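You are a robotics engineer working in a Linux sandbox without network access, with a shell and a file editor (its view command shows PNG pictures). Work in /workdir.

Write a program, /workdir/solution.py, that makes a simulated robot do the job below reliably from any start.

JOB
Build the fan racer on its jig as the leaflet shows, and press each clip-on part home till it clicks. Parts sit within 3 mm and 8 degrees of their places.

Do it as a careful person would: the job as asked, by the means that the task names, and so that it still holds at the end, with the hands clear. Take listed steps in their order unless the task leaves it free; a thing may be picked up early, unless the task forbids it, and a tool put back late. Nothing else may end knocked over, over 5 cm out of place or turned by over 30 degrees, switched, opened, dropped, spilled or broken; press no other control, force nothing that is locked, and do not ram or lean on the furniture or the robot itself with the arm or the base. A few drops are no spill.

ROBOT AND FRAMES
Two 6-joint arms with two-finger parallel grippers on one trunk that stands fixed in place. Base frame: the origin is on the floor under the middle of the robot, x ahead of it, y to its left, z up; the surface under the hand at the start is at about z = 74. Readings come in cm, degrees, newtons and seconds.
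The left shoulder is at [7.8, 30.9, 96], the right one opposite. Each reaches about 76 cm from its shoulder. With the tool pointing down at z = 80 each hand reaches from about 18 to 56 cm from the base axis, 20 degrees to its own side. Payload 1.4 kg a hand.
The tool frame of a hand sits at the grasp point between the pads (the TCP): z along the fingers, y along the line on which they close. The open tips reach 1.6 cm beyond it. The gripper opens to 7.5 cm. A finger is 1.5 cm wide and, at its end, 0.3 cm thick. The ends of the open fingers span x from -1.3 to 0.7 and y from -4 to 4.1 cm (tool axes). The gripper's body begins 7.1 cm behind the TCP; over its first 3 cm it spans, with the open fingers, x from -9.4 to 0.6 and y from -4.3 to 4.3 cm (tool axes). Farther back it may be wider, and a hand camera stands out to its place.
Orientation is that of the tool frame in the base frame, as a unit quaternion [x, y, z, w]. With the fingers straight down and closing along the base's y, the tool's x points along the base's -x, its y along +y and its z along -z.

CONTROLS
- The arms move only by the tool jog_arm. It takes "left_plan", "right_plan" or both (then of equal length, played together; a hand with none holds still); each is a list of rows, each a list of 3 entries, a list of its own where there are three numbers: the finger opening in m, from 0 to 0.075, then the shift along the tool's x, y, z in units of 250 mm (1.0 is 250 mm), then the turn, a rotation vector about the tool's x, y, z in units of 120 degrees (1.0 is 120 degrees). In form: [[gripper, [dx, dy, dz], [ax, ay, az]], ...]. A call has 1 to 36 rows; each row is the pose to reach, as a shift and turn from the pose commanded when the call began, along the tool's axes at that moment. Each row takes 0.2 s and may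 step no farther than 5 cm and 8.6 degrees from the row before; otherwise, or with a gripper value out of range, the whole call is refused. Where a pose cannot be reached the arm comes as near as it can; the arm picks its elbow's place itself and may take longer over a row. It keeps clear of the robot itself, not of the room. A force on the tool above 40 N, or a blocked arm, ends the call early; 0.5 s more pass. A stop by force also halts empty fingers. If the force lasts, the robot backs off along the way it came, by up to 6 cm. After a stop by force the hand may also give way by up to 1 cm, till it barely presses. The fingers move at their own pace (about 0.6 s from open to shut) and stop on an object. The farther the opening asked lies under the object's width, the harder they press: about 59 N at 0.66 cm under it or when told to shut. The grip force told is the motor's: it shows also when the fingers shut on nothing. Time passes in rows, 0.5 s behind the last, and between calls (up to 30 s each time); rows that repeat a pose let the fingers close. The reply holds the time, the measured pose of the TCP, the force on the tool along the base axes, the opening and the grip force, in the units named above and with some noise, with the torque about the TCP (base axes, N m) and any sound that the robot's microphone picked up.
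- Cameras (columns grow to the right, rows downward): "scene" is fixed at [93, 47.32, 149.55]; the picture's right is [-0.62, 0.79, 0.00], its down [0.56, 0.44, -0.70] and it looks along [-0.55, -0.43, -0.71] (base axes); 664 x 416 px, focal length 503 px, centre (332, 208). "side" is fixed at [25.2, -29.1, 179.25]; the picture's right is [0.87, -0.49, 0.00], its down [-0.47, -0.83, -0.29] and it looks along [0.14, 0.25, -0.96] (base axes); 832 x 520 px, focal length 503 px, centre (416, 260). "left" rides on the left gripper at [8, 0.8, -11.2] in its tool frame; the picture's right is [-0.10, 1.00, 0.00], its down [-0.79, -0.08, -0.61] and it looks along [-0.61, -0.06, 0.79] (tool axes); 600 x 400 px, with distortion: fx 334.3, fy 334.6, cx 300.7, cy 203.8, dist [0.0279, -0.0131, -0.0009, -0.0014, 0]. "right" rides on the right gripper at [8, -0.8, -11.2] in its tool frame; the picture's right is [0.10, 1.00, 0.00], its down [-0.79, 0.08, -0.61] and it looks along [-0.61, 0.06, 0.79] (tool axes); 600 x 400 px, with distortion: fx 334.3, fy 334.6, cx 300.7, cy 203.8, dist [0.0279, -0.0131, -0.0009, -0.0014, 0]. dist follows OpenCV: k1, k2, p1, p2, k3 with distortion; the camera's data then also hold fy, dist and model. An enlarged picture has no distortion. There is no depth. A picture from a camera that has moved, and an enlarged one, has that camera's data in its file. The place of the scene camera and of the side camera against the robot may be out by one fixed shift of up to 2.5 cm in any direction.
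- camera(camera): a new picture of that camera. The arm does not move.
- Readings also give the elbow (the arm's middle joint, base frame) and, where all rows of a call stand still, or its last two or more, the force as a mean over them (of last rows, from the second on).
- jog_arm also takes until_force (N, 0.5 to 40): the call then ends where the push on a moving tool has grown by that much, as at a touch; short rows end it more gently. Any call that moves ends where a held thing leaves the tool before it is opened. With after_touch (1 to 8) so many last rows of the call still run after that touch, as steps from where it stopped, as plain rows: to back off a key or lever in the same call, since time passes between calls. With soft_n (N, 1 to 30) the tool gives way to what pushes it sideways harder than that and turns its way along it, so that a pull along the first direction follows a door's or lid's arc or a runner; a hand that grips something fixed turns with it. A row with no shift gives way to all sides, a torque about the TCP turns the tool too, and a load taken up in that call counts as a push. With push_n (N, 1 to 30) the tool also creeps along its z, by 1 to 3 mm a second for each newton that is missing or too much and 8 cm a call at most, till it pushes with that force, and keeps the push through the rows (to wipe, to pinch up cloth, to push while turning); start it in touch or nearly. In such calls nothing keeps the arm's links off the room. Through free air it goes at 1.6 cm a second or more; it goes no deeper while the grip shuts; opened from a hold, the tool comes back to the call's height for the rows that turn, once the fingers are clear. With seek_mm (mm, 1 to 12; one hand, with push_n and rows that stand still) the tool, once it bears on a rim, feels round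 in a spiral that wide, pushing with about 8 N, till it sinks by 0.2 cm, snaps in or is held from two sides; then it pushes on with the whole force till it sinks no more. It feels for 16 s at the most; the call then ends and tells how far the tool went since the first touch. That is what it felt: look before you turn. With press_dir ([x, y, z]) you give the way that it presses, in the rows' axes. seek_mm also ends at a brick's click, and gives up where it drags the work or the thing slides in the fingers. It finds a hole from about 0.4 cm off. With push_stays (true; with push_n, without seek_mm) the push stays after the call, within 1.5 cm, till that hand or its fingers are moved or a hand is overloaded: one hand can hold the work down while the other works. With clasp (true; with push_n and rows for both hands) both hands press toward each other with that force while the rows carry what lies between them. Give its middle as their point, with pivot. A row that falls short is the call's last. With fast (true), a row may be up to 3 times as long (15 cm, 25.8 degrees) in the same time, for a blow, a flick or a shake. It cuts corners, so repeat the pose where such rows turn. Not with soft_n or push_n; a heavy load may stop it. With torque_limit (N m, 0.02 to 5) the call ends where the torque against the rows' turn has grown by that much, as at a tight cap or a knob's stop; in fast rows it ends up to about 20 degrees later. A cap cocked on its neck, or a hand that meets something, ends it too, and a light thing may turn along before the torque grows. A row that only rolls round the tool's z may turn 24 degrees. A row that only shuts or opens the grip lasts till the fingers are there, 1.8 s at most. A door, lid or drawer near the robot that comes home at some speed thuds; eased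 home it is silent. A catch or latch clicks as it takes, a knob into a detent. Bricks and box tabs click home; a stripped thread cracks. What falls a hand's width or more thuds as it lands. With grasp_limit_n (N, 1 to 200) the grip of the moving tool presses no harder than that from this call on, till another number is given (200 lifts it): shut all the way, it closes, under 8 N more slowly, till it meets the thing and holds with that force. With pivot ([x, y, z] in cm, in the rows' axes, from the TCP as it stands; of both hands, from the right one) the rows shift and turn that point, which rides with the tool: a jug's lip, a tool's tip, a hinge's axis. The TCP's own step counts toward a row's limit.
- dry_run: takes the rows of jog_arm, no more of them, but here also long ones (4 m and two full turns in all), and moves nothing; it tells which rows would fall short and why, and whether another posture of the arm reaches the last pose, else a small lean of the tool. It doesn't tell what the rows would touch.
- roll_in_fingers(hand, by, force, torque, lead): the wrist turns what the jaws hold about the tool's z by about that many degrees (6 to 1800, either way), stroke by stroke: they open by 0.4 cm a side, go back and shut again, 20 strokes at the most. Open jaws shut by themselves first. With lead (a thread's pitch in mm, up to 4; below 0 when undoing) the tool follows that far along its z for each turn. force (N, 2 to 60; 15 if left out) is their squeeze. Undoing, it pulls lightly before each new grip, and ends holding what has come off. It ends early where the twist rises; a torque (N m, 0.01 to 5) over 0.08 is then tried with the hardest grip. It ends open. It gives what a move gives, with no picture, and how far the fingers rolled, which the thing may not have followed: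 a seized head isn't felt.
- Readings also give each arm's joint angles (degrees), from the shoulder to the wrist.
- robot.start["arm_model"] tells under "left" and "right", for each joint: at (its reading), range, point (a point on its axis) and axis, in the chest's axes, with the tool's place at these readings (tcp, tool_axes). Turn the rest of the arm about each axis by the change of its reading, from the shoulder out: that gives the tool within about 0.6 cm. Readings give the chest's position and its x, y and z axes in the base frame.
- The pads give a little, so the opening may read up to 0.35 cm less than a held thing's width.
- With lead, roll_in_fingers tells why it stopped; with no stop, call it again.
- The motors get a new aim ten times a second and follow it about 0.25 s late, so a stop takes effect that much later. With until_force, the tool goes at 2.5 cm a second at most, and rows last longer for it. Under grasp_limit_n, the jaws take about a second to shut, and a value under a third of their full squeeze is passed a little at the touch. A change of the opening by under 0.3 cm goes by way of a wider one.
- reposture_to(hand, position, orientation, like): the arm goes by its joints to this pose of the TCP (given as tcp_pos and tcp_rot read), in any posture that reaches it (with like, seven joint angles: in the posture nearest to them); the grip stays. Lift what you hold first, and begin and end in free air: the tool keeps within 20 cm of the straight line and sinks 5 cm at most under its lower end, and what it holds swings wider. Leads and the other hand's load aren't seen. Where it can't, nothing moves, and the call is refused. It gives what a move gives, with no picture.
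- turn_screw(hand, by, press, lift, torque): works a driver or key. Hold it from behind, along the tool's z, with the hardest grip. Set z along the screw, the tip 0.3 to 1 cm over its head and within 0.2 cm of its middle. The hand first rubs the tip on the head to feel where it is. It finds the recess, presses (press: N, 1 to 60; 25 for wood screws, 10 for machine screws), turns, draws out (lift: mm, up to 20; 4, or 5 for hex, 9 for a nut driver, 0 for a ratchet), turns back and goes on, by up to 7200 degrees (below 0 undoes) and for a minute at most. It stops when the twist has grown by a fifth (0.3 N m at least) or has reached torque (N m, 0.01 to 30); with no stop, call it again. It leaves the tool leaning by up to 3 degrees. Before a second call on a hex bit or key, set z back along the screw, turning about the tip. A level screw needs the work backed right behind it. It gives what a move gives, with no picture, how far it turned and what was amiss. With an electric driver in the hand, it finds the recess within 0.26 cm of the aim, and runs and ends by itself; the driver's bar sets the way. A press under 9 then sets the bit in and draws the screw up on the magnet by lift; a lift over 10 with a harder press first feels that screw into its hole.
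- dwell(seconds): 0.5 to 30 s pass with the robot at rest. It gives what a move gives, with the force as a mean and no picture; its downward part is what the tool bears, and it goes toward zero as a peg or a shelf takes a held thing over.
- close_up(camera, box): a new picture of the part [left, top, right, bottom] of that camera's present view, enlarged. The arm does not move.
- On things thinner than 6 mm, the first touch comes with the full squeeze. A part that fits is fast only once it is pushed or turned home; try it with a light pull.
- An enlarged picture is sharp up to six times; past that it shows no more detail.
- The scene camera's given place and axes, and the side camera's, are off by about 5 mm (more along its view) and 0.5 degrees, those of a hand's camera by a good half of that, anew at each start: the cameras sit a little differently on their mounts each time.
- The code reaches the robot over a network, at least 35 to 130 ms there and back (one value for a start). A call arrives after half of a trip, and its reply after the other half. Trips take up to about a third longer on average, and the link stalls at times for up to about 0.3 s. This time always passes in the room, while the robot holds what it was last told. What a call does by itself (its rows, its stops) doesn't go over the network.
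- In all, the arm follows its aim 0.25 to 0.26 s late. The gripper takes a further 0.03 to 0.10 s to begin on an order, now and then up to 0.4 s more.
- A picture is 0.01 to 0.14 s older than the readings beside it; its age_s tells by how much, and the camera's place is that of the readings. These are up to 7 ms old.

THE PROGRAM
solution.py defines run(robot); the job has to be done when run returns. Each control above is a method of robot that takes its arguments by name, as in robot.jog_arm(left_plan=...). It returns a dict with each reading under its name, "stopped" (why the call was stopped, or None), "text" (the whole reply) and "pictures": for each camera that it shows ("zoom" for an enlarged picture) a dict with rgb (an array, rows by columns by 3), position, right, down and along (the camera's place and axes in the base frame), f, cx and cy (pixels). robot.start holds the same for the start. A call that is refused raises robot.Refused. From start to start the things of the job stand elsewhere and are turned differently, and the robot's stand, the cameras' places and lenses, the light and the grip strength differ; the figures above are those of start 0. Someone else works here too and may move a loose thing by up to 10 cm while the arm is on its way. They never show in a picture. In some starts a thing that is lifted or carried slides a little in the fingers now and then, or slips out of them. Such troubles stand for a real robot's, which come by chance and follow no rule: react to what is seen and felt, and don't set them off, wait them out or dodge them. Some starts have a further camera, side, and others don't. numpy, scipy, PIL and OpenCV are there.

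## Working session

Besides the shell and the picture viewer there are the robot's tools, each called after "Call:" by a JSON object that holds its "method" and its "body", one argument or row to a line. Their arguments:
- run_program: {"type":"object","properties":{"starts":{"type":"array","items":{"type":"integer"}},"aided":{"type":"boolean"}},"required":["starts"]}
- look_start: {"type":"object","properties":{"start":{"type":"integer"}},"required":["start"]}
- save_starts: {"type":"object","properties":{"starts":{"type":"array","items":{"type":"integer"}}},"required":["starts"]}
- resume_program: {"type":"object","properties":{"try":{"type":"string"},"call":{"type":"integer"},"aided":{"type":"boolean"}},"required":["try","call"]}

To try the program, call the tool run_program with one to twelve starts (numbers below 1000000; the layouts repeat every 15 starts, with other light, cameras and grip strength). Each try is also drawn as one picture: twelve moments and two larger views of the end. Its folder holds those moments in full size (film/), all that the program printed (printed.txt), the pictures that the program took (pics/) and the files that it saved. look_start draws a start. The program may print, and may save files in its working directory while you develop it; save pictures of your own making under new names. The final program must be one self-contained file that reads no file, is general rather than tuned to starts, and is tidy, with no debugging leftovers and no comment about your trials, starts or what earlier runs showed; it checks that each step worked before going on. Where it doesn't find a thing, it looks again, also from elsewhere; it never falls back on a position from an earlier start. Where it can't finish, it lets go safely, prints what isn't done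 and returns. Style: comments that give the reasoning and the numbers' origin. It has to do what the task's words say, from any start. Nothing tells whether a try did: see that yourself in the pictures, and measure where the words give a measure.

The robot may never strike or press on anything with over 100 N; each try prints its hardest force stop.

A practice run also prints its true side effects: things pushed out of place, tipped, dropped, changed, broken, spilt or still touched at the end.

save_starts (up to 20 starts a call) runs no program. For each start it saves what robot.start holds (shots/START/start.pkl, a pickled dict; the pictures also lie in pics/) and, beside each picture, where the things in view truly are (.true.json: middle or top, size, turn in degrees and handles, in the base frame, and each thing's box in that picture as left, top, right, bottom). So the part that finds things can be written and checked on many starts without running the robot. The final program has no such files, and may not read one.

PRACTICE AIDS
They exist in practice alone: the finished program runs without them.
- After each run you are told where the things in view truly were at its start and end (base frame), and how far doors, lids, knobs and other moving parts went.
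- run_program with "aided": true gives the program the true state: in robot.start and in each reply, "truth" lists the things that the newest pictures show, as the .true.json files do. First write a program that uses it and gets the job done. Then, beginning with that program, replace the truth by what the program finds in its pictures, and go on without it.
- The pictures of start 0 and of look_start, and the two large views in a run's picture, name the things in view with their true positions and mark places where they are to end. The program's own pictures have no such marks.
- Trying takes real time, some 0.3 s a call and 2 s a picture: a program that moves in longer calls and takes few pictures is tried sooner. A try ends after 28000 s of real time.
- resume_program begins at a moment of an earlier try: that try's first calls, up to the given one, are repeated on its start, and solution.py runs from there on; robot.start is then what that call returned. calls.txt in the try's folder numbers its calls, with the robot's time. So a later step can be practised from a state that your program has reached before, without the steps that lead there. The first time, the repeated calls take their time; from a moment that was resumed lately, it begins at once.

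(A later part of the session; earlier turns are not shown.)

Call:
{"method": "run_program", "body": {
  "starts": [46,47,48,49,50,51,52,53,54,55,56,58]
}}

```text
start 46: the program ran to its end; ended at 1775 s after 1180 calls; force stops 0; side effects: none; picture: runs/030_start46/film.png
truly, at the start (base frame, cm): racer wheel set middle [37.9, 36.6, 75.9], turned 161.0 degrees; racer wheel set middle [34.7, 22.1, 77.1], turned 153.0 degrees; racer battery middle [32.4, -26.0, 76.0], turned 73.0 degrees; racer motor middle [55.5, -35.8, 76.6], turned -180.0 degrees; axle keeper middle [57.1, 3.3, 75.9], turned -67.0 degrees; axle keeper middle [28.4, 13.3, 75.5], turned -147.0 degrees; bumper middle [42.7, 1.5, 76.2], turned 173.0 degrees; marker lamp middle [59.3, 26.4, 76.1], turned 23.0 degrees; marker lamp middle [32.7, -9.3, 76.1], turned -40.0 degrees; battery strap middle [34.8, -31.9, 76.3], turned 61.0 degrees; power jumper middle [59.9, -21.5, 76.2], turned 171.0 degrees; motor pylon middle [45.2, -44.0, 76.6], turned 49.0 degrees; motor clamp middle [51.2, -21.5, 76.7], turned -121.0 degrees; pink propeller middle [46.2, -35.0, 76.7], turned -90.0 degrees; fan guard middle [45.0, -27.0, 79.4], turned -90.0 degrees; tail fin middle [44.1, -16.6, 78.9], turned 106.0 degrees
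truly, at the end (base frame, cm): racer wheel set middle [49.8, -7.0, 77.2], turned 90.0 degrees; racer wheel set middle [49.9, 4.0, 77.2], turned 89.0 degrees; racer battery middle [50.0, -0.5, 77.4], turned -90.0 degrees; racer motor middle [49.9, -11.0, 81.0], turned 172.0 degrees; axle keeper middle [50.0, 4.0, 77.4], turned -90.0 degrees; axle keeper middle [50.0, -7.0, 77.4], turned 90.0 degrees; bumper middle [50.0, 7.4, 77.6], turned 90.0 degrees; marker lamp middle [48.1, 7.4, 78.8], turned 149.0 degrees; marker lamp middle [51.9, 7.4, 78.8], turned 157.0 degrees; battery strap middle [50.0, -0.5, 77.7], turned 91.0 degrees; power jumper middle [50.0, -4.3, 77.6], turned -90.0 degrees; motor pylon middle [50.0, -10.6, 78.6], turned -90.0 degrees; motor clamp middle [50.0, -10.6, 81.3], turned -91.0 degrees; pink propeller middle [50.0, -13.6, 81.5], turned -1.0 degrees; fan guard middle [50.0, -15.0, 80.8], turned -90.0 degrees; tail fin middle [50.0, -17.5, 80.3], turned -90.0 degrees
The fan racer is built.

start 47: the program ran to its end; ended at 1694 s after 1176 calls; force stops 0; side effects: none; picture: runs/030_start47/film.png
truly, at the start (base frame, cm): racer wheel set middle [38.0, 40.0, 76.6], turned 179.0 degrees; racer wheel set middle [53.2, 38.2, 76.6], turned 127.0 degrees; racer battery middle [31.7, -19.3, 76.0], turned -121.0 degrees; racer motor middle [55.5, -30.8, 76.6], turned -180.0 degrees; axle keeper middle [38.8, 30.0, 75.9], turned -76.0 degrees; axle keeper middle [43.8, 32.2, 75.9], turned 29.0 degrees; bumper middle [27.5, 15.9, 75.0], turned -10.0 degrees; marker lamp middle [44.3, 37.9, 74.9], turned -167.0 degrees; marker lamp middle [31.1, 8.9, 76.1], turned -170.0 degrees; battery strap middle [43.1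, 5.4, 76.3], turned 155.0 degrees; power jumper middle [57.8, -4.3, 76.2], turned 67.0 degrees; motor pylon middle [58.9, 3.6, 77.2], turned 97.0 degrees; motor clamp middle [32.4, -1.4, 76.7], turned 43.0 degrees; pink propeller middle [46.2, -30.0, 76.7], turned -90.0 degrees; fan guard middle [45.0, -22.0, 79.4], turned -90.0 degrees; tail fin middle [60.1, -34.3, 78.9], turned -92.0 degrees
truly, at the end (base frame, cm): racer wheel set middle [49.9, 9.0, 77.2], turned 90.0 degrees; racer wheel set middle [49.8, -2.0, 77.2], turned 90.0 degrees; racer battery middle [49.9, 4.5, 77.4], turned -90.0 degrees; racer motor middle [49.8, -6.0, 81.0], turned 179.0 degrees; axle keeper middle [50.0, 9.0, 77.4], turned -90.0 degrees; axle keeper middle [50.0, -2.0, 77.4], turned 90.0 degrees; bumper middle [50.0, 12.4, 77.6], turned 89.0 degrees; marker lamp middle [48.1, 12.4, 78.8], turned 171.0 degrees; marker lamp middle [51.9, 12.4, 78.8], turned 24.0 degrees; battery strap middle [50.0, 4.5, 77.7], turned 89.0 degrees; power jumper middle [50.0, 0.7, 77.6], turned 91.0 degrees; motor pylon middle [50.0, -5.6, 78.6], turned -90.0 degrees; motor clamp middle [50.0, -5.6, 81.3], turned 89.0 degrees; pink propeller middle [49.9, -8.6, 80.5], turned 180.0 degrees; fan guard middle [50.0, -10.0, 80.8], turned -90.0 degrees; tail fin middle [50.0, -12.5, 80.3], turned -90.0 degrees
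The fan racer is built.

start 48: the program ran to its end; ended at 1685 s after 1159 calls; force stops 0; side effects: none; picture: runs/030_start48/film.png
truly, at the start (base frame, cm): racer wheel set middle [41.0, 39.3, 76.6], turned 176.0 degrees; racer wheel set middle [50.6, 15.8, 77.1], turned -167.0 degrees; racer battery middle [40.2, -0.4, 76.0], turned -173.0 degrees; racer motor middle [65.5, -30.8, 76.6], turned -180.0 degrees; axle keeper middle [43.4, 29.1, 75.9], turned -5.0 degrees; axle keeper middle [51.8, 1.4, 75.9], turned 11.0 degrees; bumper middle [55.7, 38.5, 75.5], turned 90.0 degrees; marker lamp middle [38.0, 31.1, 74.9], turned -95.0 degrees; marker lamp middle [66.1, 35.1, 76.1], turned -70.0 degrees; battery strap middle [40.3, -7.6, 75.8], turned 77.0 degrees; power jumper middle [69.9, 2.3, 76.2], turned 150.0 degrees; motor pylon middle [60.5, -16.7, 77.2], turned 5.0 degrees; motor clamp middle [38.8, -19.6, 76.1], turned 102.0 degrees; pink propeller middle [56.2, -30.0, 76.7], turned -90.0 degrees; fan guard middle [55.0, -22.0, 79.4], turned -90.0 degrees; tail fin middle [46.1, -12.1, 78.9], turned -11.0 degrees
truly, at the end (base frame, cm): racer wheel set middle [59.8, 9.1, 77.2], turned 90.0 degrees; racer wheel set middle [59.8, -2.0, 77.2], turned -90.0 degrees; racer battery middle [60.0, 4.5, 77.4], turned -90.0 degrees; racer motor middle [59.9, -6.0, 81.0], turned 175.0 degrees; axle keeper middle [60.0, 9.0, 77.4], turned 90.0 degrees; axle keeper middle [60.0, -2.0, 77.4], turned -91.0 degrees; bumper middle [60.0, 12.4, 77.6], turned 90.0 degrees; marker lamp middle [61.9, 12.4, 78.8], turned -101.0 degrees; marker lamp middle [58.1, 12.4, 78.8], turned -81.0 degrees; battery strap middle [60.0, 4.5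, 77.7], turned 91.0 degrees; power jumper middle [60.0, 0.7, 77.6], turned 89.0 degrees; motor pylon middle [60.0, -5.6, 78.6], turned -90.0 degrees; motor clamp middle [60.0, -5.6, 81.3], turned 91.0 degrees; pink propeller middle [60.1, -8.6, 80.5], turned -178.0 degrees; fan guard middle [60.0, -10.0, 80.8], turned -90.0 degrees; tail fin middle [60.0, -12.5, 80.3], turned -90.0 degrees
The fan racer is built.

start 49: the program ran to its end; ended at 1807 s after 1258 calls; force stops 0; side effects: none; picture: runs/030_start49/film.png
truly, at the start (base frame, cm): racer wheel set middle [43.9, 26.7, 76.6], turned 30.0 degrees; racer wheel set middle [57.7, 16.1, 77.1], turned -128.0 degrees; racer battery middle [37.0, -11.7, 76.0], turned -65.0 degrees; racer motor middle [55.5, -40.8, 76.6], turned -180.0 degrees; axle keeper middle [31.4, -11.7, 75.9], turned -159.0 degrees; axle keeper middle [39.5, 11.4, 75.9], turned 167.0 degrees; bumper middle [39.2, -1.0, 76.2], turned 96.0 degrees; marker lamp middle [55.7, 3.3, 76.1], turned -154.0 degrees; marker lamp middle [56.6, 29.3, 74.9], turned 19.0 degrees; battery strap middle [41.3, 5.3, 76.3], turned 29.0 degrees; power jumper middle [35.5, -49.8, 74.7], turned 152.0 degrees; motor pylon middle [59.1, -18.0, 77.2], turned -156.0 degrees; motor clamp middle [32.6, -26.9, 76.7], turned -57.0 degrees; pink propeller middle [46.2, -40.0, 76.7], turned -90.0 degrees; fan guard middle [45.0, -32.0, 79.4], turned -90.0 degrees; tail fin middle [32.8, -42.2, 78.9], turned -44.0 degrees
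truly, at the end (base frame, cm): racer wheel set middle [50.2, -12.0, 77.2], turned 90.0 degrees; racer wheel set middle [49.9, -0.9, 77.2], turned -90.0 degrees; racer battery middle [50.0, -5.4, 77.4], turned -90.0 degrees; racer motor middle [50.1, -15.9, 81.0], turned -175.0 degrees; axle keeper middle [50.1, -1.0, 77.4], turned 90.0 degrees; axle keeper middle [50.1, -12.0, 77.4], turned 90.0 degrees; bumper middle [50.1, 2.4, 77.6], turned 90.0 degrees; marker lamp middle [48.2, 2.5, 78.8], turned -173.0 degrees; marker lamp middle [52.0, 2.4, 78.8], turned 127.0 degrees; battery strap middle [50.1, -5.5, 77.7], turned 89.0 degrees; power jumper middle [50.1, -9.3, 77.6], turned 90.0 degrees; motor pylon middle [50.1, -15.6, 78.6], turned -89.0 degrees; motor clamp middle [50.1, -15.6, 81.3], turned 91.0 degrees; pink propeller middle [46.6, -39.8, 76.6], turned -79.0 degrees; fan guard middle [38.3, -20.6, 79.4], turned 0.0 degrees; tail fin middle [32.8, -42.2, 78.9], turned -44.0 degrees
Not fitted: propeller, fin, guard
9 of 9 fitted clips are home. The last mishap: the propeller can't be gripped where it lies

start 50: the program ran to its end; ended at 1993 s after 1328 calls; force stops 0; side effects: none; picture: runs/030_start50/film.png
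truly, at the start (base frame, cm): racer wheel set middle [44.9, 8.7, 77.1], turned 37.0 degrees; racer wheel set middle [52.7, 41.1, 77.1], turned -98.0 degrees; racer battery middle [48.1, 20.0, 76.0], turned 106.0 degrees; racer motor middle [60.5, -25.8, 76.6], turned -180.0 degrees; axle keeper middle [32.8, 22.1, 75.3], turned 76.0 degrees; axle keeper middle [33.8, 15.7, 75.6], turned -138.0 degrees; bumper middle [37.3, 43.8, 75.6], turned 106.0 degrees; marker lamp middle [59.7, 14.9, 76.1], turned -97.0 degrees; marker lamp middle [48.6, -1.2, 76.1], turned -36.0 degrees; battery strap middle [44.6, -26.3, 76.3], turned 32.0 degrees; power jumper middle [63.1, -6.3, 76.2], turned -126.0 degrees; motor pylon middle [41.6, -16.9, 77.2], turned 132.0 degrees; motor clamp middle [37.5, -4.4, 76.7], turned -58.0 degrees; pink propeller middle [51.2, -25.0, 76.7], turned -90.0 degrees; fan guard middle [50.0, -17.0, 79.4], turned -90.0 degrees; tail fin middle [67.8, -21.8, 77.7], turned -140.0 degrees
truly, at the end (base frame, cm): racer wheel set middle [54.8, 14.0, 77.2], turned 90.0 degrees; racer wheel set middle [54.8, 3.0, 77.2], turned -91.0 degrees; racer battery middle [54.9, 9.6, 77.4], turned -90.0 degrees; racer motor middle [54.9, -1.0, 81.0], turned 173.0 degrees; axle keeper middle [55.0, 3.0, 77.4], turned 89.0 degrees; axle keeper middle [55.0, 14.0, 77.4], turned -92.0 degrees; bumper middle [55.0, 17.4, 77.6], turned 90.0 degrees; marker lamp middle [56.9, 17.4, 78.8], turned 97.0 degrees; marker lamp middle [53.1, 17.4, 78.8], turned -42.0 degrees; battery strap middle [55.0, 9.5, 77.7], turned 90.0 degrees; power jumper middle [55.0, 5.7, 77.6], turned 91.0 degrees; motor pylon middle [55.0, -0.6, 78.6], turned -90.0 degrees; motor clamp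 middle [55.0, -0.6, 81.3], turned -90.0 degrees; pink propeller middle [55.0, -3.6, 80.5], turned 180.0 degrees; fan guard middle [55.0, -5.0, 80.8], turned -91.0 degrees; tail fin middle [55.0, -7.5, 80.3], turned -90.0 degrees
The fan racer is built.

start 51: the program ran to its end; ended at 1968 s after 1371 calls; force stops 0; side effects: none; picture: runs/030_start51/film.png
truly, at the start (base frame, cm): racer wheel set middle [35.6, 30.3, 75.9], turned 82.0 degrees; racer wheel set middle [37.9, 21.9, 77.1], turned 10.0 degrees; racer battery middle [28.5, -8.1, 75.7], turned 117.0 degrees; racer motor middle [55.5, -40.8, 76.6], turned -180.0 degrees; axle keeper middle [46.0, 8.9, 75.9], turned 112.0 degrees; axle keeper middle [44.4, 27.7, 75.6], turned -129.0 degrees; bumper middle [28.8, 17.2, 76.0], turned -95.0 degrees; marker lamp middle [30.9, -21.2, 76.1], turned -133.0 degrees; marker lamp middle [60.5, -9.3, 76.1], turned -23.0 degrees; battery strap middle [59.2, -24.2, 76.3], turned 77.0 degrees; power jumper middle [30.1, -41.0, 76.2], turned 152.0 degrees; motor pylon middle [29.6, -33.9, 77.2], turned -149.0 degrees; motor clamp middle [43.4, -11.1, 76.7], turned 176.0 degrees; pink propeller middle [46.2, -40.0, 76.7], turned -90.0 degrees; fan guard middle [45.0, -32.0, 79.4], turned -90.0 degrees; tail fin middle [37.5, -9.0, 78.9], turned 133.0 degrees
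truly, at the end (base frame, cm): racer wheel set middle [49.9, -12.0, 77.2], turned 90.0 degrees; racer wheel set middle [49.9, -1.0, 77.2], turned 90.0 degrees; racer battery middle [50.1, -5.5, 77.4], turned -90.0 degrees; racer motor middle [49.9, -16.0, 81.0], turned 173.0 degrees; axle keeper middle [50.0, -1.0, 77.4], turned 89.0 degrees; axle keeper middle [50.0, -12.0, 77.4], turned -90.0 degrees; bumper middle [50.0, 2.4, 77.6], turned -91.0 degrees; marker lamp middle [51.9, 2.4, 78.8], turned -42.0 degrees; marker lamp middle [48.1, 2.4, 78.8], turned -6.0 degrees; battery strap middle [50.0, -5.5, 77.7], turned 90.0 degrees; power jumper middle [50.0, -9.3, 77.6], turned -90.0 degrees; motor pylon middle [50.0, -15.6, 78.6], turned -90.0 degrees; motor clamp middle [50.0, -15.6, 81.3], turned -90.0 degrees; pink propeller middle [50.0, -18.6, 81.5], turned 0.0 degrees; fan guard middle [39.4, -24.1, 79.4], turned -150.0 degrees; tail fin middle [35.3, 21.5, 78.9], turned 120.0 degrees
Not fitted: fin, guard
10 of 10 fitted clips are home. The last mishap: the left arm doesn't get where it is sent

start 52: the simulator could not run this start; take another

start 53: the program ran to its end; ended at 1574 s after 1026 calls; force stops 0; side effects: none; picture: runs/030_start53/film.png
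truly, at the start (base frame, cm): racer wheel set middle [30.9, 32.5, 76.6], turned 95.0 degrees; racer wheel set middle [57.9, 10.5, 77.1], turned 110.0 degrees; racer battery middle [42.5, 9.1, 76.0], turned -21.0 degrees; racer motor middle [55.5, -30.8, 76.6], turned -180.0 degrees; axle keeper middle [39.2, 38.7, 75.4], turned -34.0 degrees; axle keeper middle [32.7, 14.5, 75.9], turned -39.0 degrees; bumper middle [47.3, 38.3, 75.5], turned -90.0 degrees; marker lamp middle [58.5, 17.3, 76.1], turned -177.0 degrees; marker lamp middle [40.1, 26.7, 76.1], turned 170.0 degrees; battery strap middle [35.1, -22.1, 76.3], turned -152.0 degrees; power jumper middle [41.4, -6.6, 76.2], turned 38.0 degrees; motor pylon middle [33.3, -36.0, 77.2], turned 36.0 degrees; motor clamp middle [40.2, -16.7, 76.7], turned 141.0 degrees; pink propeller middle [46.2, -30.0, 76.7], turned -90.0 degrees; fan guard middle [45.0, -22.0, 79.4], turned -90.0 degrees; tail fin middle [32.4, -9.9, 78.9], turned 49.0 degrees
truly, at the end (base frame, cm): racer wheel set middle [50.0, -2.0, 77.2], turned 91.0 degrees; racer wheel set middle [49.8, 9.0, 77.2], turned 90.0 degrees; racer battery middle [50.0, 4.5, 77.4], turned -91.0 degrees; racer motor middle [50.0, -6.0, 81.0], turned -5.0 degrees; axle keeper middle [50.0, -2.0, 77.4], turned -90.0 degrees; axle keeper middle [50.0, 9.0, 77.4], turned -90.0 degrees; bumper middle [50.0, 12.4, 77.6], turned 90.0 degrees; marker lamp middle [48.1, 12.4, 78.8], turned 169.0 degrees; marker lamp middle [51.9, 12.4, 78.8], turned -125.0 degrees; battery strap middle [50.0, 4.5, 77.7], turned -90.0 degrees; power jumper middle [50.0, 0.7, 77.6], turned 90.0 degrees; motor pylon middle [50.0, -5.6, 78.6], turned -90.0 degrees; motor clamp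 middle [50.0, -5.6, 81.3], turned -90.0 degrees; pink propeller middle [49.9, -8.6, 80.5], turned 176.0 degrees; fan guard middle [50.0, -10.0, 80.8], turned -90.0 degrees; tail fin middle [50.0, -12.5, 80.3], turned -89.0 degrees
The fan racer is built.

start 54: the program ran to its end; ended at 1853 s after 1279 calls; force stops 0; side effects: none; picture: runs/030_start54/film.png
truly, at the start (base frame, cm): racer wheel set middle [58.3, 8.2, 77.1], turned -41.0 degrees; racer wheel set middle [47.3, 34.4, 76.6], turned 163.0 degrees; racer battery middle [34.9, -10.5, 76.0], turned -95.0 degrees; racer motor middle [55.5, -35.8, 76.6], turned -180.0 degrees; axle keeper middle [28.0, 31.4, 75.4], turned 146.0 degrees; axle keeper middle [59.4, -12.4, 75.9], turned 139.0 degrees; bumper middle [30.9, 10.9, 76.2], turned -34.0 degrees; marker lamp middle [53.0, 20.9, 76.1], turned -30.0 degrees; marker lamp middle [57.0, 29.2, 76.1], turned -81.0 degrees; battery strap middle [29.6, 2.6, 75.8], turned -117.0 degrees; power jumper middle [40.3, -32.3, 76.2], turned -130.0 degrees; motor pylon middle [58.7, -28.0, 77.2], turned -36.0 degrees; motor clamp middle [50.5, -20.2, 76.7], turned 89.0 degrees; pink propeller middle [46.2, -35.0, 76.7], turned -90.0 degrees; fan guard middle [45.0, -27.0, 79.4], turned -90.0 degrees; tail fin middle [30.9, -19.6, 78.9], turned -46.0 degrees
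truly, at the end (base frame, cm): racer wheel set middle [49.8, -7.0, 77.2], turned -90.0 degrees; racer wheel set middle [49.8, 4.0, 77.2], turned -89.0 degrees; racer battery middle [50.0, -0.5, 77.4], turned -90.0 degrees; racer motor middle [49.9, -11.0, 81.0], turned 173.0 degrees; axle keeper middle [50.0, -7.0, 77.4], turned -90.0 degrees; axle keeper middle [50.0, 4.0, 77.4], turned 90.0 degrees; bumper middle [50.0, 7.4, 77.6], turned 90.0 degrees; marker lamp middle [51.9, 7.4, 78.8], turned -29.0 degrees; marker lamp middle [48.1, 7.4, 78.8], turned -122.0 degrees; battery strap middle [50.0, -0.5, 77.7], turned -90.0 degrees; power jumper middle [50.0, -4.3, 77.6], turned -90.0 degrees; motor pylon middle [50.0, -10.6, 78.6], turned -90.0 degrees; motor clamp middle [50.0, -10.6, 81.3], turned 90.0 degrees; pink propeller middle [49.9, -13.6, 81.5], turned 0.0 degrees; fan guard middle [50.0, -15.0, 80.8], turned -90.0 degrees; tail fin middle [50.1, -17.5, 80.3], turned -89.0 degrees
The fan racer is built.

start 55: the program ran to its end; ended at 1770 s after 1193 calls; force stops 0; side effects: none; picture: runs/030_start55/film.png
truly, at the start (base frame, cm): racer wheel set middle [57.9, 39.3, 77.1], turned -171.0 degrees; racer wheel set middle [46.1, 44.8, 76.5], turned -151.0 degrees; racer battery middle [58.1, -13.7, 76.0], turned -100.0 degrees; racer motor middle [60.5, -25.8, 76.6], turned -180.0 degrees; axle keeper middle [44.6, 29.9, 75.9], turned 157.0 degrees; axle keeper middle [36.9, 2.7, 75.9], turned 153.0 degrees; bumper middle [52.2, 41.2, 76.2], turned 10.0 degrees; marker lamp middle [36.2, 15.5, 76.1], turned 112.0 degrees; marker lamp middle [64.2, 1.1, 76.1], turned 42.0 degrees; battery strap middle [32.4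, 36.9, 74.8], turned -177.0 degrees; power jumper middle [32.9, -17.6, 74.7], turned -27.0 degrees; motor pylon middle [36.2, -10.9, 77.2], turned 32.0 degrees; motor clamp middle [64.8, 8.2, 76.7], turned 106.0 degrees; pink propeller middle [51.2, -25.0, 76.7], turned -90.0 degrees; fan guard middle [50.0, -17.0, 79.4], turned -90.0 degrees; tail fin middle [46.4, -33.8, 77.7], turned 162.0 degrees
truly, at the end (base frame, cm): racer wheel set middle [54.8, 3.0, 77.2], turned 90.0 degrees; racer wheel set middle [54.9, 14.0, 77.2], turned -91.0 degrees; racer battery middle [55.0, 9.5, 77.4], turned -90.0 degrees; racer motor middle [54.8, -1.1, 81.0], turned -178.0 degrees; axle keeper middle [55.1, 14.0, 77.4], turned 89.0 degrees; axle keeper middle [55.0, 3.0, 77.4], turned -90.0 degrees; bumper middle [55.1, 17.4, 77.6], turned -90.0 degrees; marker lamp middle [57.0, 17.4, 78.8], turned -26.0 degrees; marker lamp middle [53.2, 17.4, 78.8], turned 18.0 degrees; battery strap middle [55.0, 9.5, 77.7], turned 89.0 degrees; power jumper middle [55.0, 5.7, 77.6], turned -90.0 degrees; motor pylon middle [55.0, -0.6, 78.6], turned -90.0 degrees; motor clamp middle [55.0, -0.6, 81.3], turned 90.0 degrees; pink propeller middle [53.3, -19.1, 75.7], turned -81.0 degrees; fan guard middle [42.3, -10.1, 79.4], turned -60.0 degrees; tail fin middle [39.8, -2.8, 78.9], turned 151.0 degrees
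Not fitted: propeller, fin, guard
9 of 9 fitted clips are home. The last mishap: the propeller can't be gripped where it lies

start 56: the program ran to its end; ended at 1609 s after 1121 calls; force stops 0; side effects: none; picture: runs/030_start56/film.png
truly, at the start (base frame, cm): racer wheel set middle [69.2, 26.7, 76.6], turned 134.0 degrees; racer wheel set middle [49.8, 10.8, 77.1], turned 173.0 degrees; racer battery middle [46.9, 26.0, 76.0], turned 90.0 degrees; racer motor middle [65.5, -40.8, 76.6], turned -180.0 degrees; axle keeper middle [70.1, 7.0, 75.9], turned 174.0 degrees; axle keeper middle [40.9, 10.9, 75.9], turned 81.0 degrees; bumper middle [56.3, 25.9, 76.2], turned -128.0 degrees; marker lamp middle [54.1, -8.7, 76.1], turned 165.0 degrees; marker lamp middle [66.5, 8.1, 76.1], turned -79.0 degrees; battery strap middle [43.3, -11.9, 76.3], turned 176.0 degrees; power jumper middle [43.9, 0.4, 76.2], turned 3.0 degrees; motor pylon middle [40.9, -44.9, 77.2], turned 141.0 degrees; motor clamp middle [39.4, -21.9, 76.1], turned 51.0 degrees; pink propeller middle [56.2, -40.0, 76.7], turned -90.0 degrees; fan guard middle [55.0, -32.0, 79.4], turned -90.0 degrees; tail fin middle [49.0, -6.6, 78.9], turned 100.0 degrees
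truly, at the end (base frame, cm): racer wheel set middle [59.8, -12.1, 77.2], turned 90.0 degrees; racer wheel set middle [59.9, -1.0, 77.2], turned -91.0 degrees; racer battery middle [60.0, -5.6, 77.4], turned -90.0 degrees; racer motor middle [59.9, -16.1, 81.0], turned -179.0 degrees; axle keeper middle [60.0, -12.0, 77.4], turned 91.0 degrees; axle keeper middle [60.0, -1.0, 77.4], turned 90.0 degrees; bumper middle [60.1, 2.4, 77.6], turned -90.0 degrees; marker lamp middle [58.2, 2.4, 78.8], turned 120.0 degrees; marker lamp middle [62.0, 2.4, 78.8], turned -89.0 degrees; battery strap middle [60.0, -5.5, 77.7], turned 90.0 degrees; power jumper middle [60.0, -9.3, 77.6], turned -91.0 degrees; motor pylon middle [60.0, -15.6, 78.6], turned -90.0 degrees; motor clamp middle [60.0, -15.6, 81.3], turned 90.0 degrees; pink propeller middle [56.2, -40.0, 76.7], turned -90.0 degrees; fan guard middle [55.0, -32.0, 79.4], turned -90.0 degrees; tail fin middle [49.0, -6.6, 78.9], turned 100.0 degrees
Not fitted: propeller, fin, guard
9 of 9 fitted clips are home. The last mishap: the propeller can't be gripped where it lies

start 58: the program ran to its end; ended at 1664 s after 1170 calls; force stops 0; side effects: none; picture: runs/030_start58/film.png
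truly, at the start (base frame, cm): racer wheel set middle [49.9, 27.7, 77.1], turned -123.0 degrees; racer wheel set middle [61.7, 26.6, 76.6], turned 89.0 degrees; racer battery middle [44.9, 20.5, 76.0], turned -46.0 degrees; racer motor middle [55.5, -35.8, 76.6], turned -180.0 degrees; axle keeper middle [36.1, 29.3, 75.9], turned 179.0 degrees; axle keeper middle [57.1, 5.8, 75.9], turned 28.0 degrees; bumper middle [27.6, 27.0, 75.0], turned 13.0 degrees; marker lamp middle [63.3, 19.9, 74.9], turned -179.0 degrees; marker lamp middle [43.0, 27.2, 76.1], turned 113.0 degrees; battery strap middle [43.6, 5.1, 76.3], turned 149.0 degrees; power jumper middle [31.3, 14.7, 76.2], turned -29.0 degrees; motor pylon middle [65.3, -29.1, 75.8], turned -78.0 degrees; motor clamp middle [35.1, -40.7, 76.7], turned -84.0 degrees; pink propeller middle [46.2, -35.0, 76.7], turned -90.0 degrees; fan guard middle [45.0, -27.0, 79.4], turned -90.0 degrees; tail fin middle [39.0, -21.6, 78.9], turned -115.0 degrees
truly, at the end (base frame, cm): racer wheel set middle [49.9, 4.0, 77.2], turned -91.0 degrees; racer wheel set middle [49.8, -7.0, 77.2], turned 90.0 degrees; racer battery middle [50.0, -0.4, 77.4], turned -90.0 degrees; racer motor middle [50.0, -11.0, 81.0], turned 175.0 degrees; axle keeper middle [50.0, 4.0, 77.4], turned 91.0 degrees; axle keeper middle [50.0, -7.0, 77.4], turned 90.0 degrees; bumper middle [50.0, 7.4, 77.6], turned -90.0 degrees; marker lamp middle [48.1, 7.4, 78.8], turned 165.0 degrees; marker lamp middle [51.9, 7.4, 78.8], turned -57.0 degrees; battery strap middle [50.0, -0.5, 77.7], turned -89.0 degrees; power jumper middle [50.0, -4.3, 77.6], turned -90.0 degrees; motor pylon middle [50.0, -10.6, 78.6], turned -90.0 degrees; motor clamp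 middle [50.0, -10.6, 81.3], turned 90.0 degrees; pink propeller middle [50.1, -13.6, 81.5], turned 2.0 degrees; fan guard middle [50.0, -15.0, 80.8], turned -91.0 degrees; tail fin middle [50.0, -17.5, 80.3], turned -90.0 degrees
The fan racer is built.
```

```bash
cd /workdir; cp -r src src_run030; for s in 49 55 56; do echo "== $s"; sed -n '/^STEP 13/,$p' runs/030_start$s/log.txt | grep -v "^ TRUE" | sed -E 's/ in hand [^ ]* / ih /' | cut -c1-420 | awk '!s[$0]++' | head -24; done
```

```text
== 49
STEP 13 propeller t=1468 cpu=418
 gauge 0.46 -1.6,0.2,-0.1° 0.05,-0.11,0.02 185
 inspect propeller 2 views sup 0.65 margin 0.14 at [  0.  -30.5   1.5] tilt 0 187
 aside guard
 inspect guard 2 views sup 0.64 margin 0.23 at [ -0.5 -22.    4.2] tilt 0 189
 take right cost 11.2 w 1.18/3.5 weak 1.3 tilt 6 [0.84 0.05 0] [0.75 0.05 0] g1.19/6 g1.12/48 off 0.17 sup 0.68 ih 0.03,0.06,0.05 192
 h0.93 open +1.21 jump 0.01,-0.03,-0.05 set down at [ -7. -11.   0.] tilt 0 sup 0.79 0.0,-0.1,0.3° -0.13,0.36,0.02 194
 take right cost 7.5 w 5.50/7.5 weak 2.0 tilt 36   (astray 0.51) [  7.  67.  53.  80. -32. -54.] [-0.2  0.2  1.2 -0.9 -0.5 -0. ]
 [0.63 0.02 0] [0.64 0.01 0] g5.47/13 g5.41/50 off 0.06 sup 0.56 ih 0.01,0.29,-0.14 197
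 h0.46 touch clamp left 2.3 at [-0.1  0.   3. ] z [ 0.6  0.3 -0.8] 0.08,-0.05,-0.04 <pop jog_arm t=1582.8> 0.03,-0.06,-0.23 -0.01,-0.11,-0.32 holds [ 0.3 -1.7  7.9] 200
  in [0. 0.] h0.47 h0.46 (0.11,0.09) h0.46 (0.01,-0.10) h0.46 (0.10,0.10) h0.47 (0.08,0.02) F0:-0.11,-0.11,0.78 F3:-0.05,-0.04,0.85 F5:0.15,0.00,0.81 miss 205
  in [0.05 0.05] h0.50 h0.46 (0.17,-0.16) h0.44 (-0.07,-0.04) F0:0.00,0.07,0.71 F3:0.11,0.09,0.75 F5:0.09,0.05,0.74 miss 208
  in [ 0.1  -0.15] h0.45 h0.46 (-0.08,0.00) F0:0.09,-0.10,0.78 F3:0.15,-0.05,0.85 F5:0.23,-0.07,0.78 miss 210
  in [-0.15  0.1 ] h0.48 h0.46 (0.10,-0.07) h0.48 (0.07,0.00) F0:-0.13,0.09,0.77 F3:-0.03,0.22,0.84 F5:0.09,0.21,0.81 miss 213
  in [0.2  0.15] h0.49 h0.47 (-0.05,-0.21) h0.48 (0.07,0.01) F0:0.14,0.20,0.73 F3:0.25,0.27,0.77 F5:0.27,0.24,0.76 miss 216
  in [-0.15 -0.2 ] h0.45 h0.46 (0.04,-0.06) F0:-0.15,-0.01,0.63 F3:-0.09,0.02,0.70 F5:-0.05,-0.05,0.63 miss 218
 helper 0.05,-0.13,-0.36 [-0.3  1.2  8. ] h0.69 open +1.04 jump -0.15,0.03,0.23 set down at [  1. -30.   1.] tilt 0 sup 0.22 -3.6,-11.3,5.1° 0.07,0.24,-0.33 220
 touch pylon right 7.0 at [1.3 1.7 4. ] z [ 0.  0. -1.] 0.02,-0.01,0.01 <snap jog_arm t=1776.9> F3:0.04,-0.16,-0.10 222
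 inspect propeller 2 views sup 0.62 margin 0.05 at [  0.7 -30.1   2. ] tilt 47 224
 askew [99, 99, 99, 99, 99, 99, 99, 99, 99, 99, 99, 99, 99]
 TROUBLE the propeller can't be gripped where it lies 224
END cpu 447.220525163
== 55
STEP 13 propeller t=1580 cpu=439
 gauge 0.47 -0.8,0.2,0.6° 0.04,-0.17,0.02 206
 inspect propeller 2 views sup 0.66 margin 0.15 at [  0.  -30.5   1.5] tilt 0 208
 aside guard
 inspect guard 2 views sup 0.65 margin 0.26 at [ -0.5 -22.    4.2] tilt 0 210
 take right cost 12.1 w 1.18/3.5 weak 1.4 tilt 6 [0.58 0.02 0] [0.65 0.07 0] g1.18/11 g1.12/57 off 0.07 sup 0.59 ih 0.00,0.16,0.11 213
 h0.73 open +1.21 jump 0.11,-0.00,0.24 set down at [ -8. -15.   0.] tilt 0 sup 0.66 0.3,-0.3,-0.4° -0.14,-0.08,0.00 215
 aside fin
 inspect fin 2 views sup 0.60 margin 0.31 at [ -4.1 -38.7   2.4] tilt 0 217
 take right cost 10.4 w 0.20/2.5 weak 1.0 tilt 6 [0.72 0.02 0] [0.77 0.01 0] g0.2/14 g0.14/59 off 0.08 sup 0.68 ih -0.09,-0.07,0.07 220
 h0.74 open +1.21 jump 0.08,-0.13,0.37 set down at [-10.  -8.   0.] tilt 0 sup 0.78 -0.0,0.3,0.5° -0.12,-0.09,0.01 222
 take right cost 8.1 w 5.50/7.5 weak 2.0 tilt 40 [0.62 0.02 0] [0.61 0.02 0] g5.49/6 g5.4/56 off 0.10 sup 0.50 ih 0.08,-0.15,0.02 225
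 <STOP stopped in row 18 (right hand): the held thing left the tool; the commanded pose is now th t=1732.8> TROUBLE the arm was stopped: stopped in row 18 (right hand): the held thing left the tool; the commanded pose is now the measured one 225
 inspect propeller 3 views sup 0.63 margin 0.13 at [  2.2 -24.7   0.5] tilt 1 228
 askew [99, 99, 99, 99, 99, 99, 99, 99, 99, 99, 99, 99, 99]
 TROUBLE the propeller can't be gripped where it lies 228
END cpu 458.024588317
== 56
STEP 13 propeller t=1557 cpu=414
 gauge 0.43 0.5,0.7,-0.4° 0.04,-0.13,0.02 197
 inspect propeller 2 views sup 0.64 margin 0.15 at [  0.7 -30.    1.5] tilt 0 199
 askew [99, 99, 99, 99, 99, 99, 99, 99, 99, 99, 99, 99, 99]
 TROUBLE the propeller can't be gripped where it lies 199
END cpu 419.785402729
```

```bash
cd /workdir; sed -n '/^STEP 14/,$p' runs/030_start51/log.txt | grep -v "^ TRUE" | sed -E 's/ in hand [^ ]* / ih /' | cut -c1-300 | head -30; grep -c astray runs/030_*/log.txt | tr '\n' ' '; grep -h "STOP\|SHORT\|regain" runs/030_*/log.txt | grep -oE "<(STOP|SHORT|regain)[^>]*>" | cut -c1-130 | sort | uniq -c | sort -rn | head -20
```

```text
STEP 14 fin t=1746 cpu=425
 inspect fin 2 views sup 0.54 margin 0.33 at [-4.5  4.   0.6] tilt 95 221
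 take left cost 32.6 w 3.28/5.6 weak 6.8 tilt 11   (astray 1.80) [-33.  73.  29.  84. -11. -73.] [ 0.1  1.5 -1.2  0.7 -0.3 -0.6]
 [0.74 0.04 2] [0.78 0.05 2] g3.23/14 g3.2/57 off 0.16 sup 0.72 ih 0.04,0.00,-0.03 224
 h0.61 open +1.21 jump 0.02,-0.02,-0.03 set down at [-6. -3.  1.] tilt 97 sup 0.73 2.9,-0.4,-0.7° -0.25,0.01,-0.01 226
 inspect fin 2 views sup 0.59 margin 0.35 at [-5.   0.5  0.6] tilt 95 228
 take left cost 28.4 w 3.28/5.6 weak 7.4 tilt 17 [0.69 0.04 1] [0.74 0.03 1] g3.26/12 g3.2/55 off 0.18 sup 0.74 ih -0.00,0.20,-0.14 231
 h0.58 open +1.21 jump 0.21,0.12,-0.02   (unlocked 0.00/0 0.00/0 doubt 0.7) 233
 set down at [-10.  31.   0.] tilt 0 sup 0.66 0.1,-0.1,4.6° 0.11,-0.00,0.03 233
 take left cost 8.5 w 0.20/2.5 weak 1.0 tilt 6   (way short by 2.6)
 <SHORT row 4 (row 4: the arm would meet the robot's body; short by 0.4 cm and 6.0 degrees [-55.  15. 154.  -7.  72. -64.] >   (astray 6.73) [-55.  15. 154.  -7.  72. -64.] True
   (way short by 3.2)
 <SHORT row 2 (row 2: the arm would meet the robot's body; short by 1.4 cm and 4.0 degrees [-55.  15. 155.  -7.  72. -64.] >   (astray 6.77) [-55.  15. 155.  -7.  72. -64.] True
 TROUBLE the left arm doesn't get where it is sent 233
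 <SHORT row 2 (row 2: the arm would meet the robot's body; short by 0.6 cm and 0.0 degrees [-55.  14. 154.  -7.  72. -64.] > take left cost 8.6 w 0.20/2.5 weak 1.0 tilt 12   (way short by 1.8)
 <SHORT row 2 (row 2: the arm would meet the robot's body; short by 2.0 cm and 2.0 degrees [-55.  14. 155.  -7.  72. -64.] >   (astray 7.29) [-55.  14. 155.  -7.  72. -64.] True
   (way short by 1.7)
 <SHORT row 1 (row 1: the arm would meet the robot's body; short by 0.3 cm and 0.0 degrees [-55.  14. 155.  -7.  72. -64.] >   (astray 7.33) [-55.  14. 155.  -7.  72. -63.] True
 TROUBLE the left arm doesn't get where it is sent 233
 <SHORT row 1 (row 1: the arm would meet the robot's body; short by 0.5 cm and 1.0 degrees [-55.  14. 155.  -7.  72. -64.] > take left cost 8.7 w 0.20/2.5 weak 1.2 tilt 6   (way short by 2.1)
 <SHORT row 2 (row 2: the arm would meet the robot's body; short by 2.0 cm and 2.0 degrees [-55.  14. 155.  -7.  72. -64.] >   (astray 7.80) [-55.  14. 155.  -7.  72. -64.] True
   (way short by 3.6)
 <SHORT row 2 (row 2: the arm would meet the robot's body; short by 1.3 cm and 4.0 degrees [-55.  14. 155.  -7.  72. -63.] >   (astray 8.06) [-55.  14. 155.  -7.  72. -63.] True
 TROUBLE the left arm doesn't get where it is sent 233
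 <SHORT row 1 (row 1: the arm would meet the robot's body; short by 0.8 cm and 2.0 degrees [-55.  14. 155.  -6.  72. -63.] > take left cost 8.8 w 0.20/2.5 weak 1.0 tilt 24   (way short by 4.2)
 <SHORT row 1 (row 1: the arm would meet the robot's body; short by 0.6 cm and 1.0 degrees [-55.  14. 155.  -7.  72. -63.] >   (astray 6.87) [-55.  14. 155.  -7.  72. -63.] True
   (way short by 4.3)
 <SHORT row 1 (row 1: the arm would meet the robot's body; short by 0.5 cm and 1.0 degrees [-55.  14. 155.  -7.  72. -63.] >   (astray 6.87) [-55.  14. 155.  -7.  72. -63.] True
 TROUBLE the left arm doesn't get where it is sent 233
 <SHORT row 1 (row 1: the arm would meet the robot's body; short by 0.6 cm and 1.0 degrees [-55.  14. 155.  -7.  72. -64.] > take left cost 8.9 w 0.20/2.5 weak 1.1 tilt 18   (way short by 4.9)
runs/030_start46/log.txt:3 runs/030_start47/log.txt:5 runs/030_start48/log.txt:3 runs/030_start49/log.txt:3 runs/030_start50/log.txt:1 runs/030_start51/log.txt:32 runs/030_start52/log.txt:0 runs/030_start53/log.txt:0 runs/030_start54/log.txt:0 runs/030_start55/log.txt:3 runs/030_start56/log.txt:3 runs/030_start58/log.txt:8       7 <regain>
      6 <SHORT row 1 (row 1: the arm would meet the robot's body; short by 0.6 cm and 1.0 degrees [-52.  20. 149.  -0.  68. -58.] >
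      3 <SHORT row 1 (row 1: the arm would meet the robot's body; short by 0.5 cm and 1.0 degrees [-53.  18. 152.  -3.  69. -59.] >
      2 <SHORT row 2 (row 2: the arm would meet the robot's body; short by 2.0 cm and 2.0 degrees [-55.  14. 155.  -7.  72. -64.] >
      2 <SHORT row 1 (row 1: the arm would meet the robot's body; short by 1.0 cm and 2.0 degrees [-52.  20. 149.  -0.  68. -58.] >
      2 <SHORT row 1 (row 1: the arm would meet the robot's body; short by 0.8 cm and 1.0 degrees [-53.  18. 152.  -3.  69. -59.] >
      1 <STOP stopped in row 26 (left hand): the held thing left the tool; the commanded pose is now the t=889.9>
      1 <STOP stopped in row 18 (right hand): the held thing left the tool; the commanded pose is now th t=1732.8>
      1 <STOP stopped in row 14 (right hand): the held thing left the tool; the commanded pose is now th t=1669.2>
      1 <SHORT row 4 (row 4: the arm would meet the robot's body; short by 0.4 cm and 6.0 degrees [-55.  15. 154.  -7.  72. -64.] >
      1 <SHORT row 2 (row 2: the arm would meet the robot's body; short by 1.4 cm and 4.0 degrees [-55.  15. 155.  -7.  72. -64.] >
      1 <SHORT row 2 (row 2: the arm would meet the robot's body; short by 1.3 cm and 4.0 degrees [-55.  14. 155.  -7.  72. -63.] >
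      1 <SHORT row 2 (row 2: the arm would meet the robot's body; short by 0.9 cm and 6.0 degrees [-52.  20. 149.  -0.  68. -58.] >
      1 <SHORT row 2 (row 2: the arm would meet the robot's body; short by 0.7 cm and 7.0 degrees [-53.  18. 152.  -3.  69. -59.] >
      1 <SHORT row 2 (row 2: the arm would meet the robot's body; short by 0.7 cm and 7.0 degrees [-53.  17. 152.  -3.  70. -60.] >
      1 <SHORT row 2 (row 2: the arm would meet the robot's body; short by 0.7 cm and 6.0 degrees [-53.  19. 151.  -2.  69. -59.] >
      1 <SHORT row 2 (row 2: the arm would meet the robot's body; short by 0.7 cm and 6.0 degrees [-53.  19. 150.  -1.  69. -59.] >
      1 <SHORT row 2 (row 2: the arm would meet the robot's body; short by 0.6 cm and 7.0 degrees [-54.  16. 153.  -5.  70. -61.] >
      1 <SHORT row 2 (row 2: the arm would meet the robot's body; short by 0.6 cm and 5.0 degrees [-54.  15. 154.  -5.  71. -62.] >
      1 <SHORT row 2 (row 2: the arm would meet the robot's body; short by 0.6 cm and 0.0 degrees [-55.  14. 154.  -7.  72. -64.] >
```

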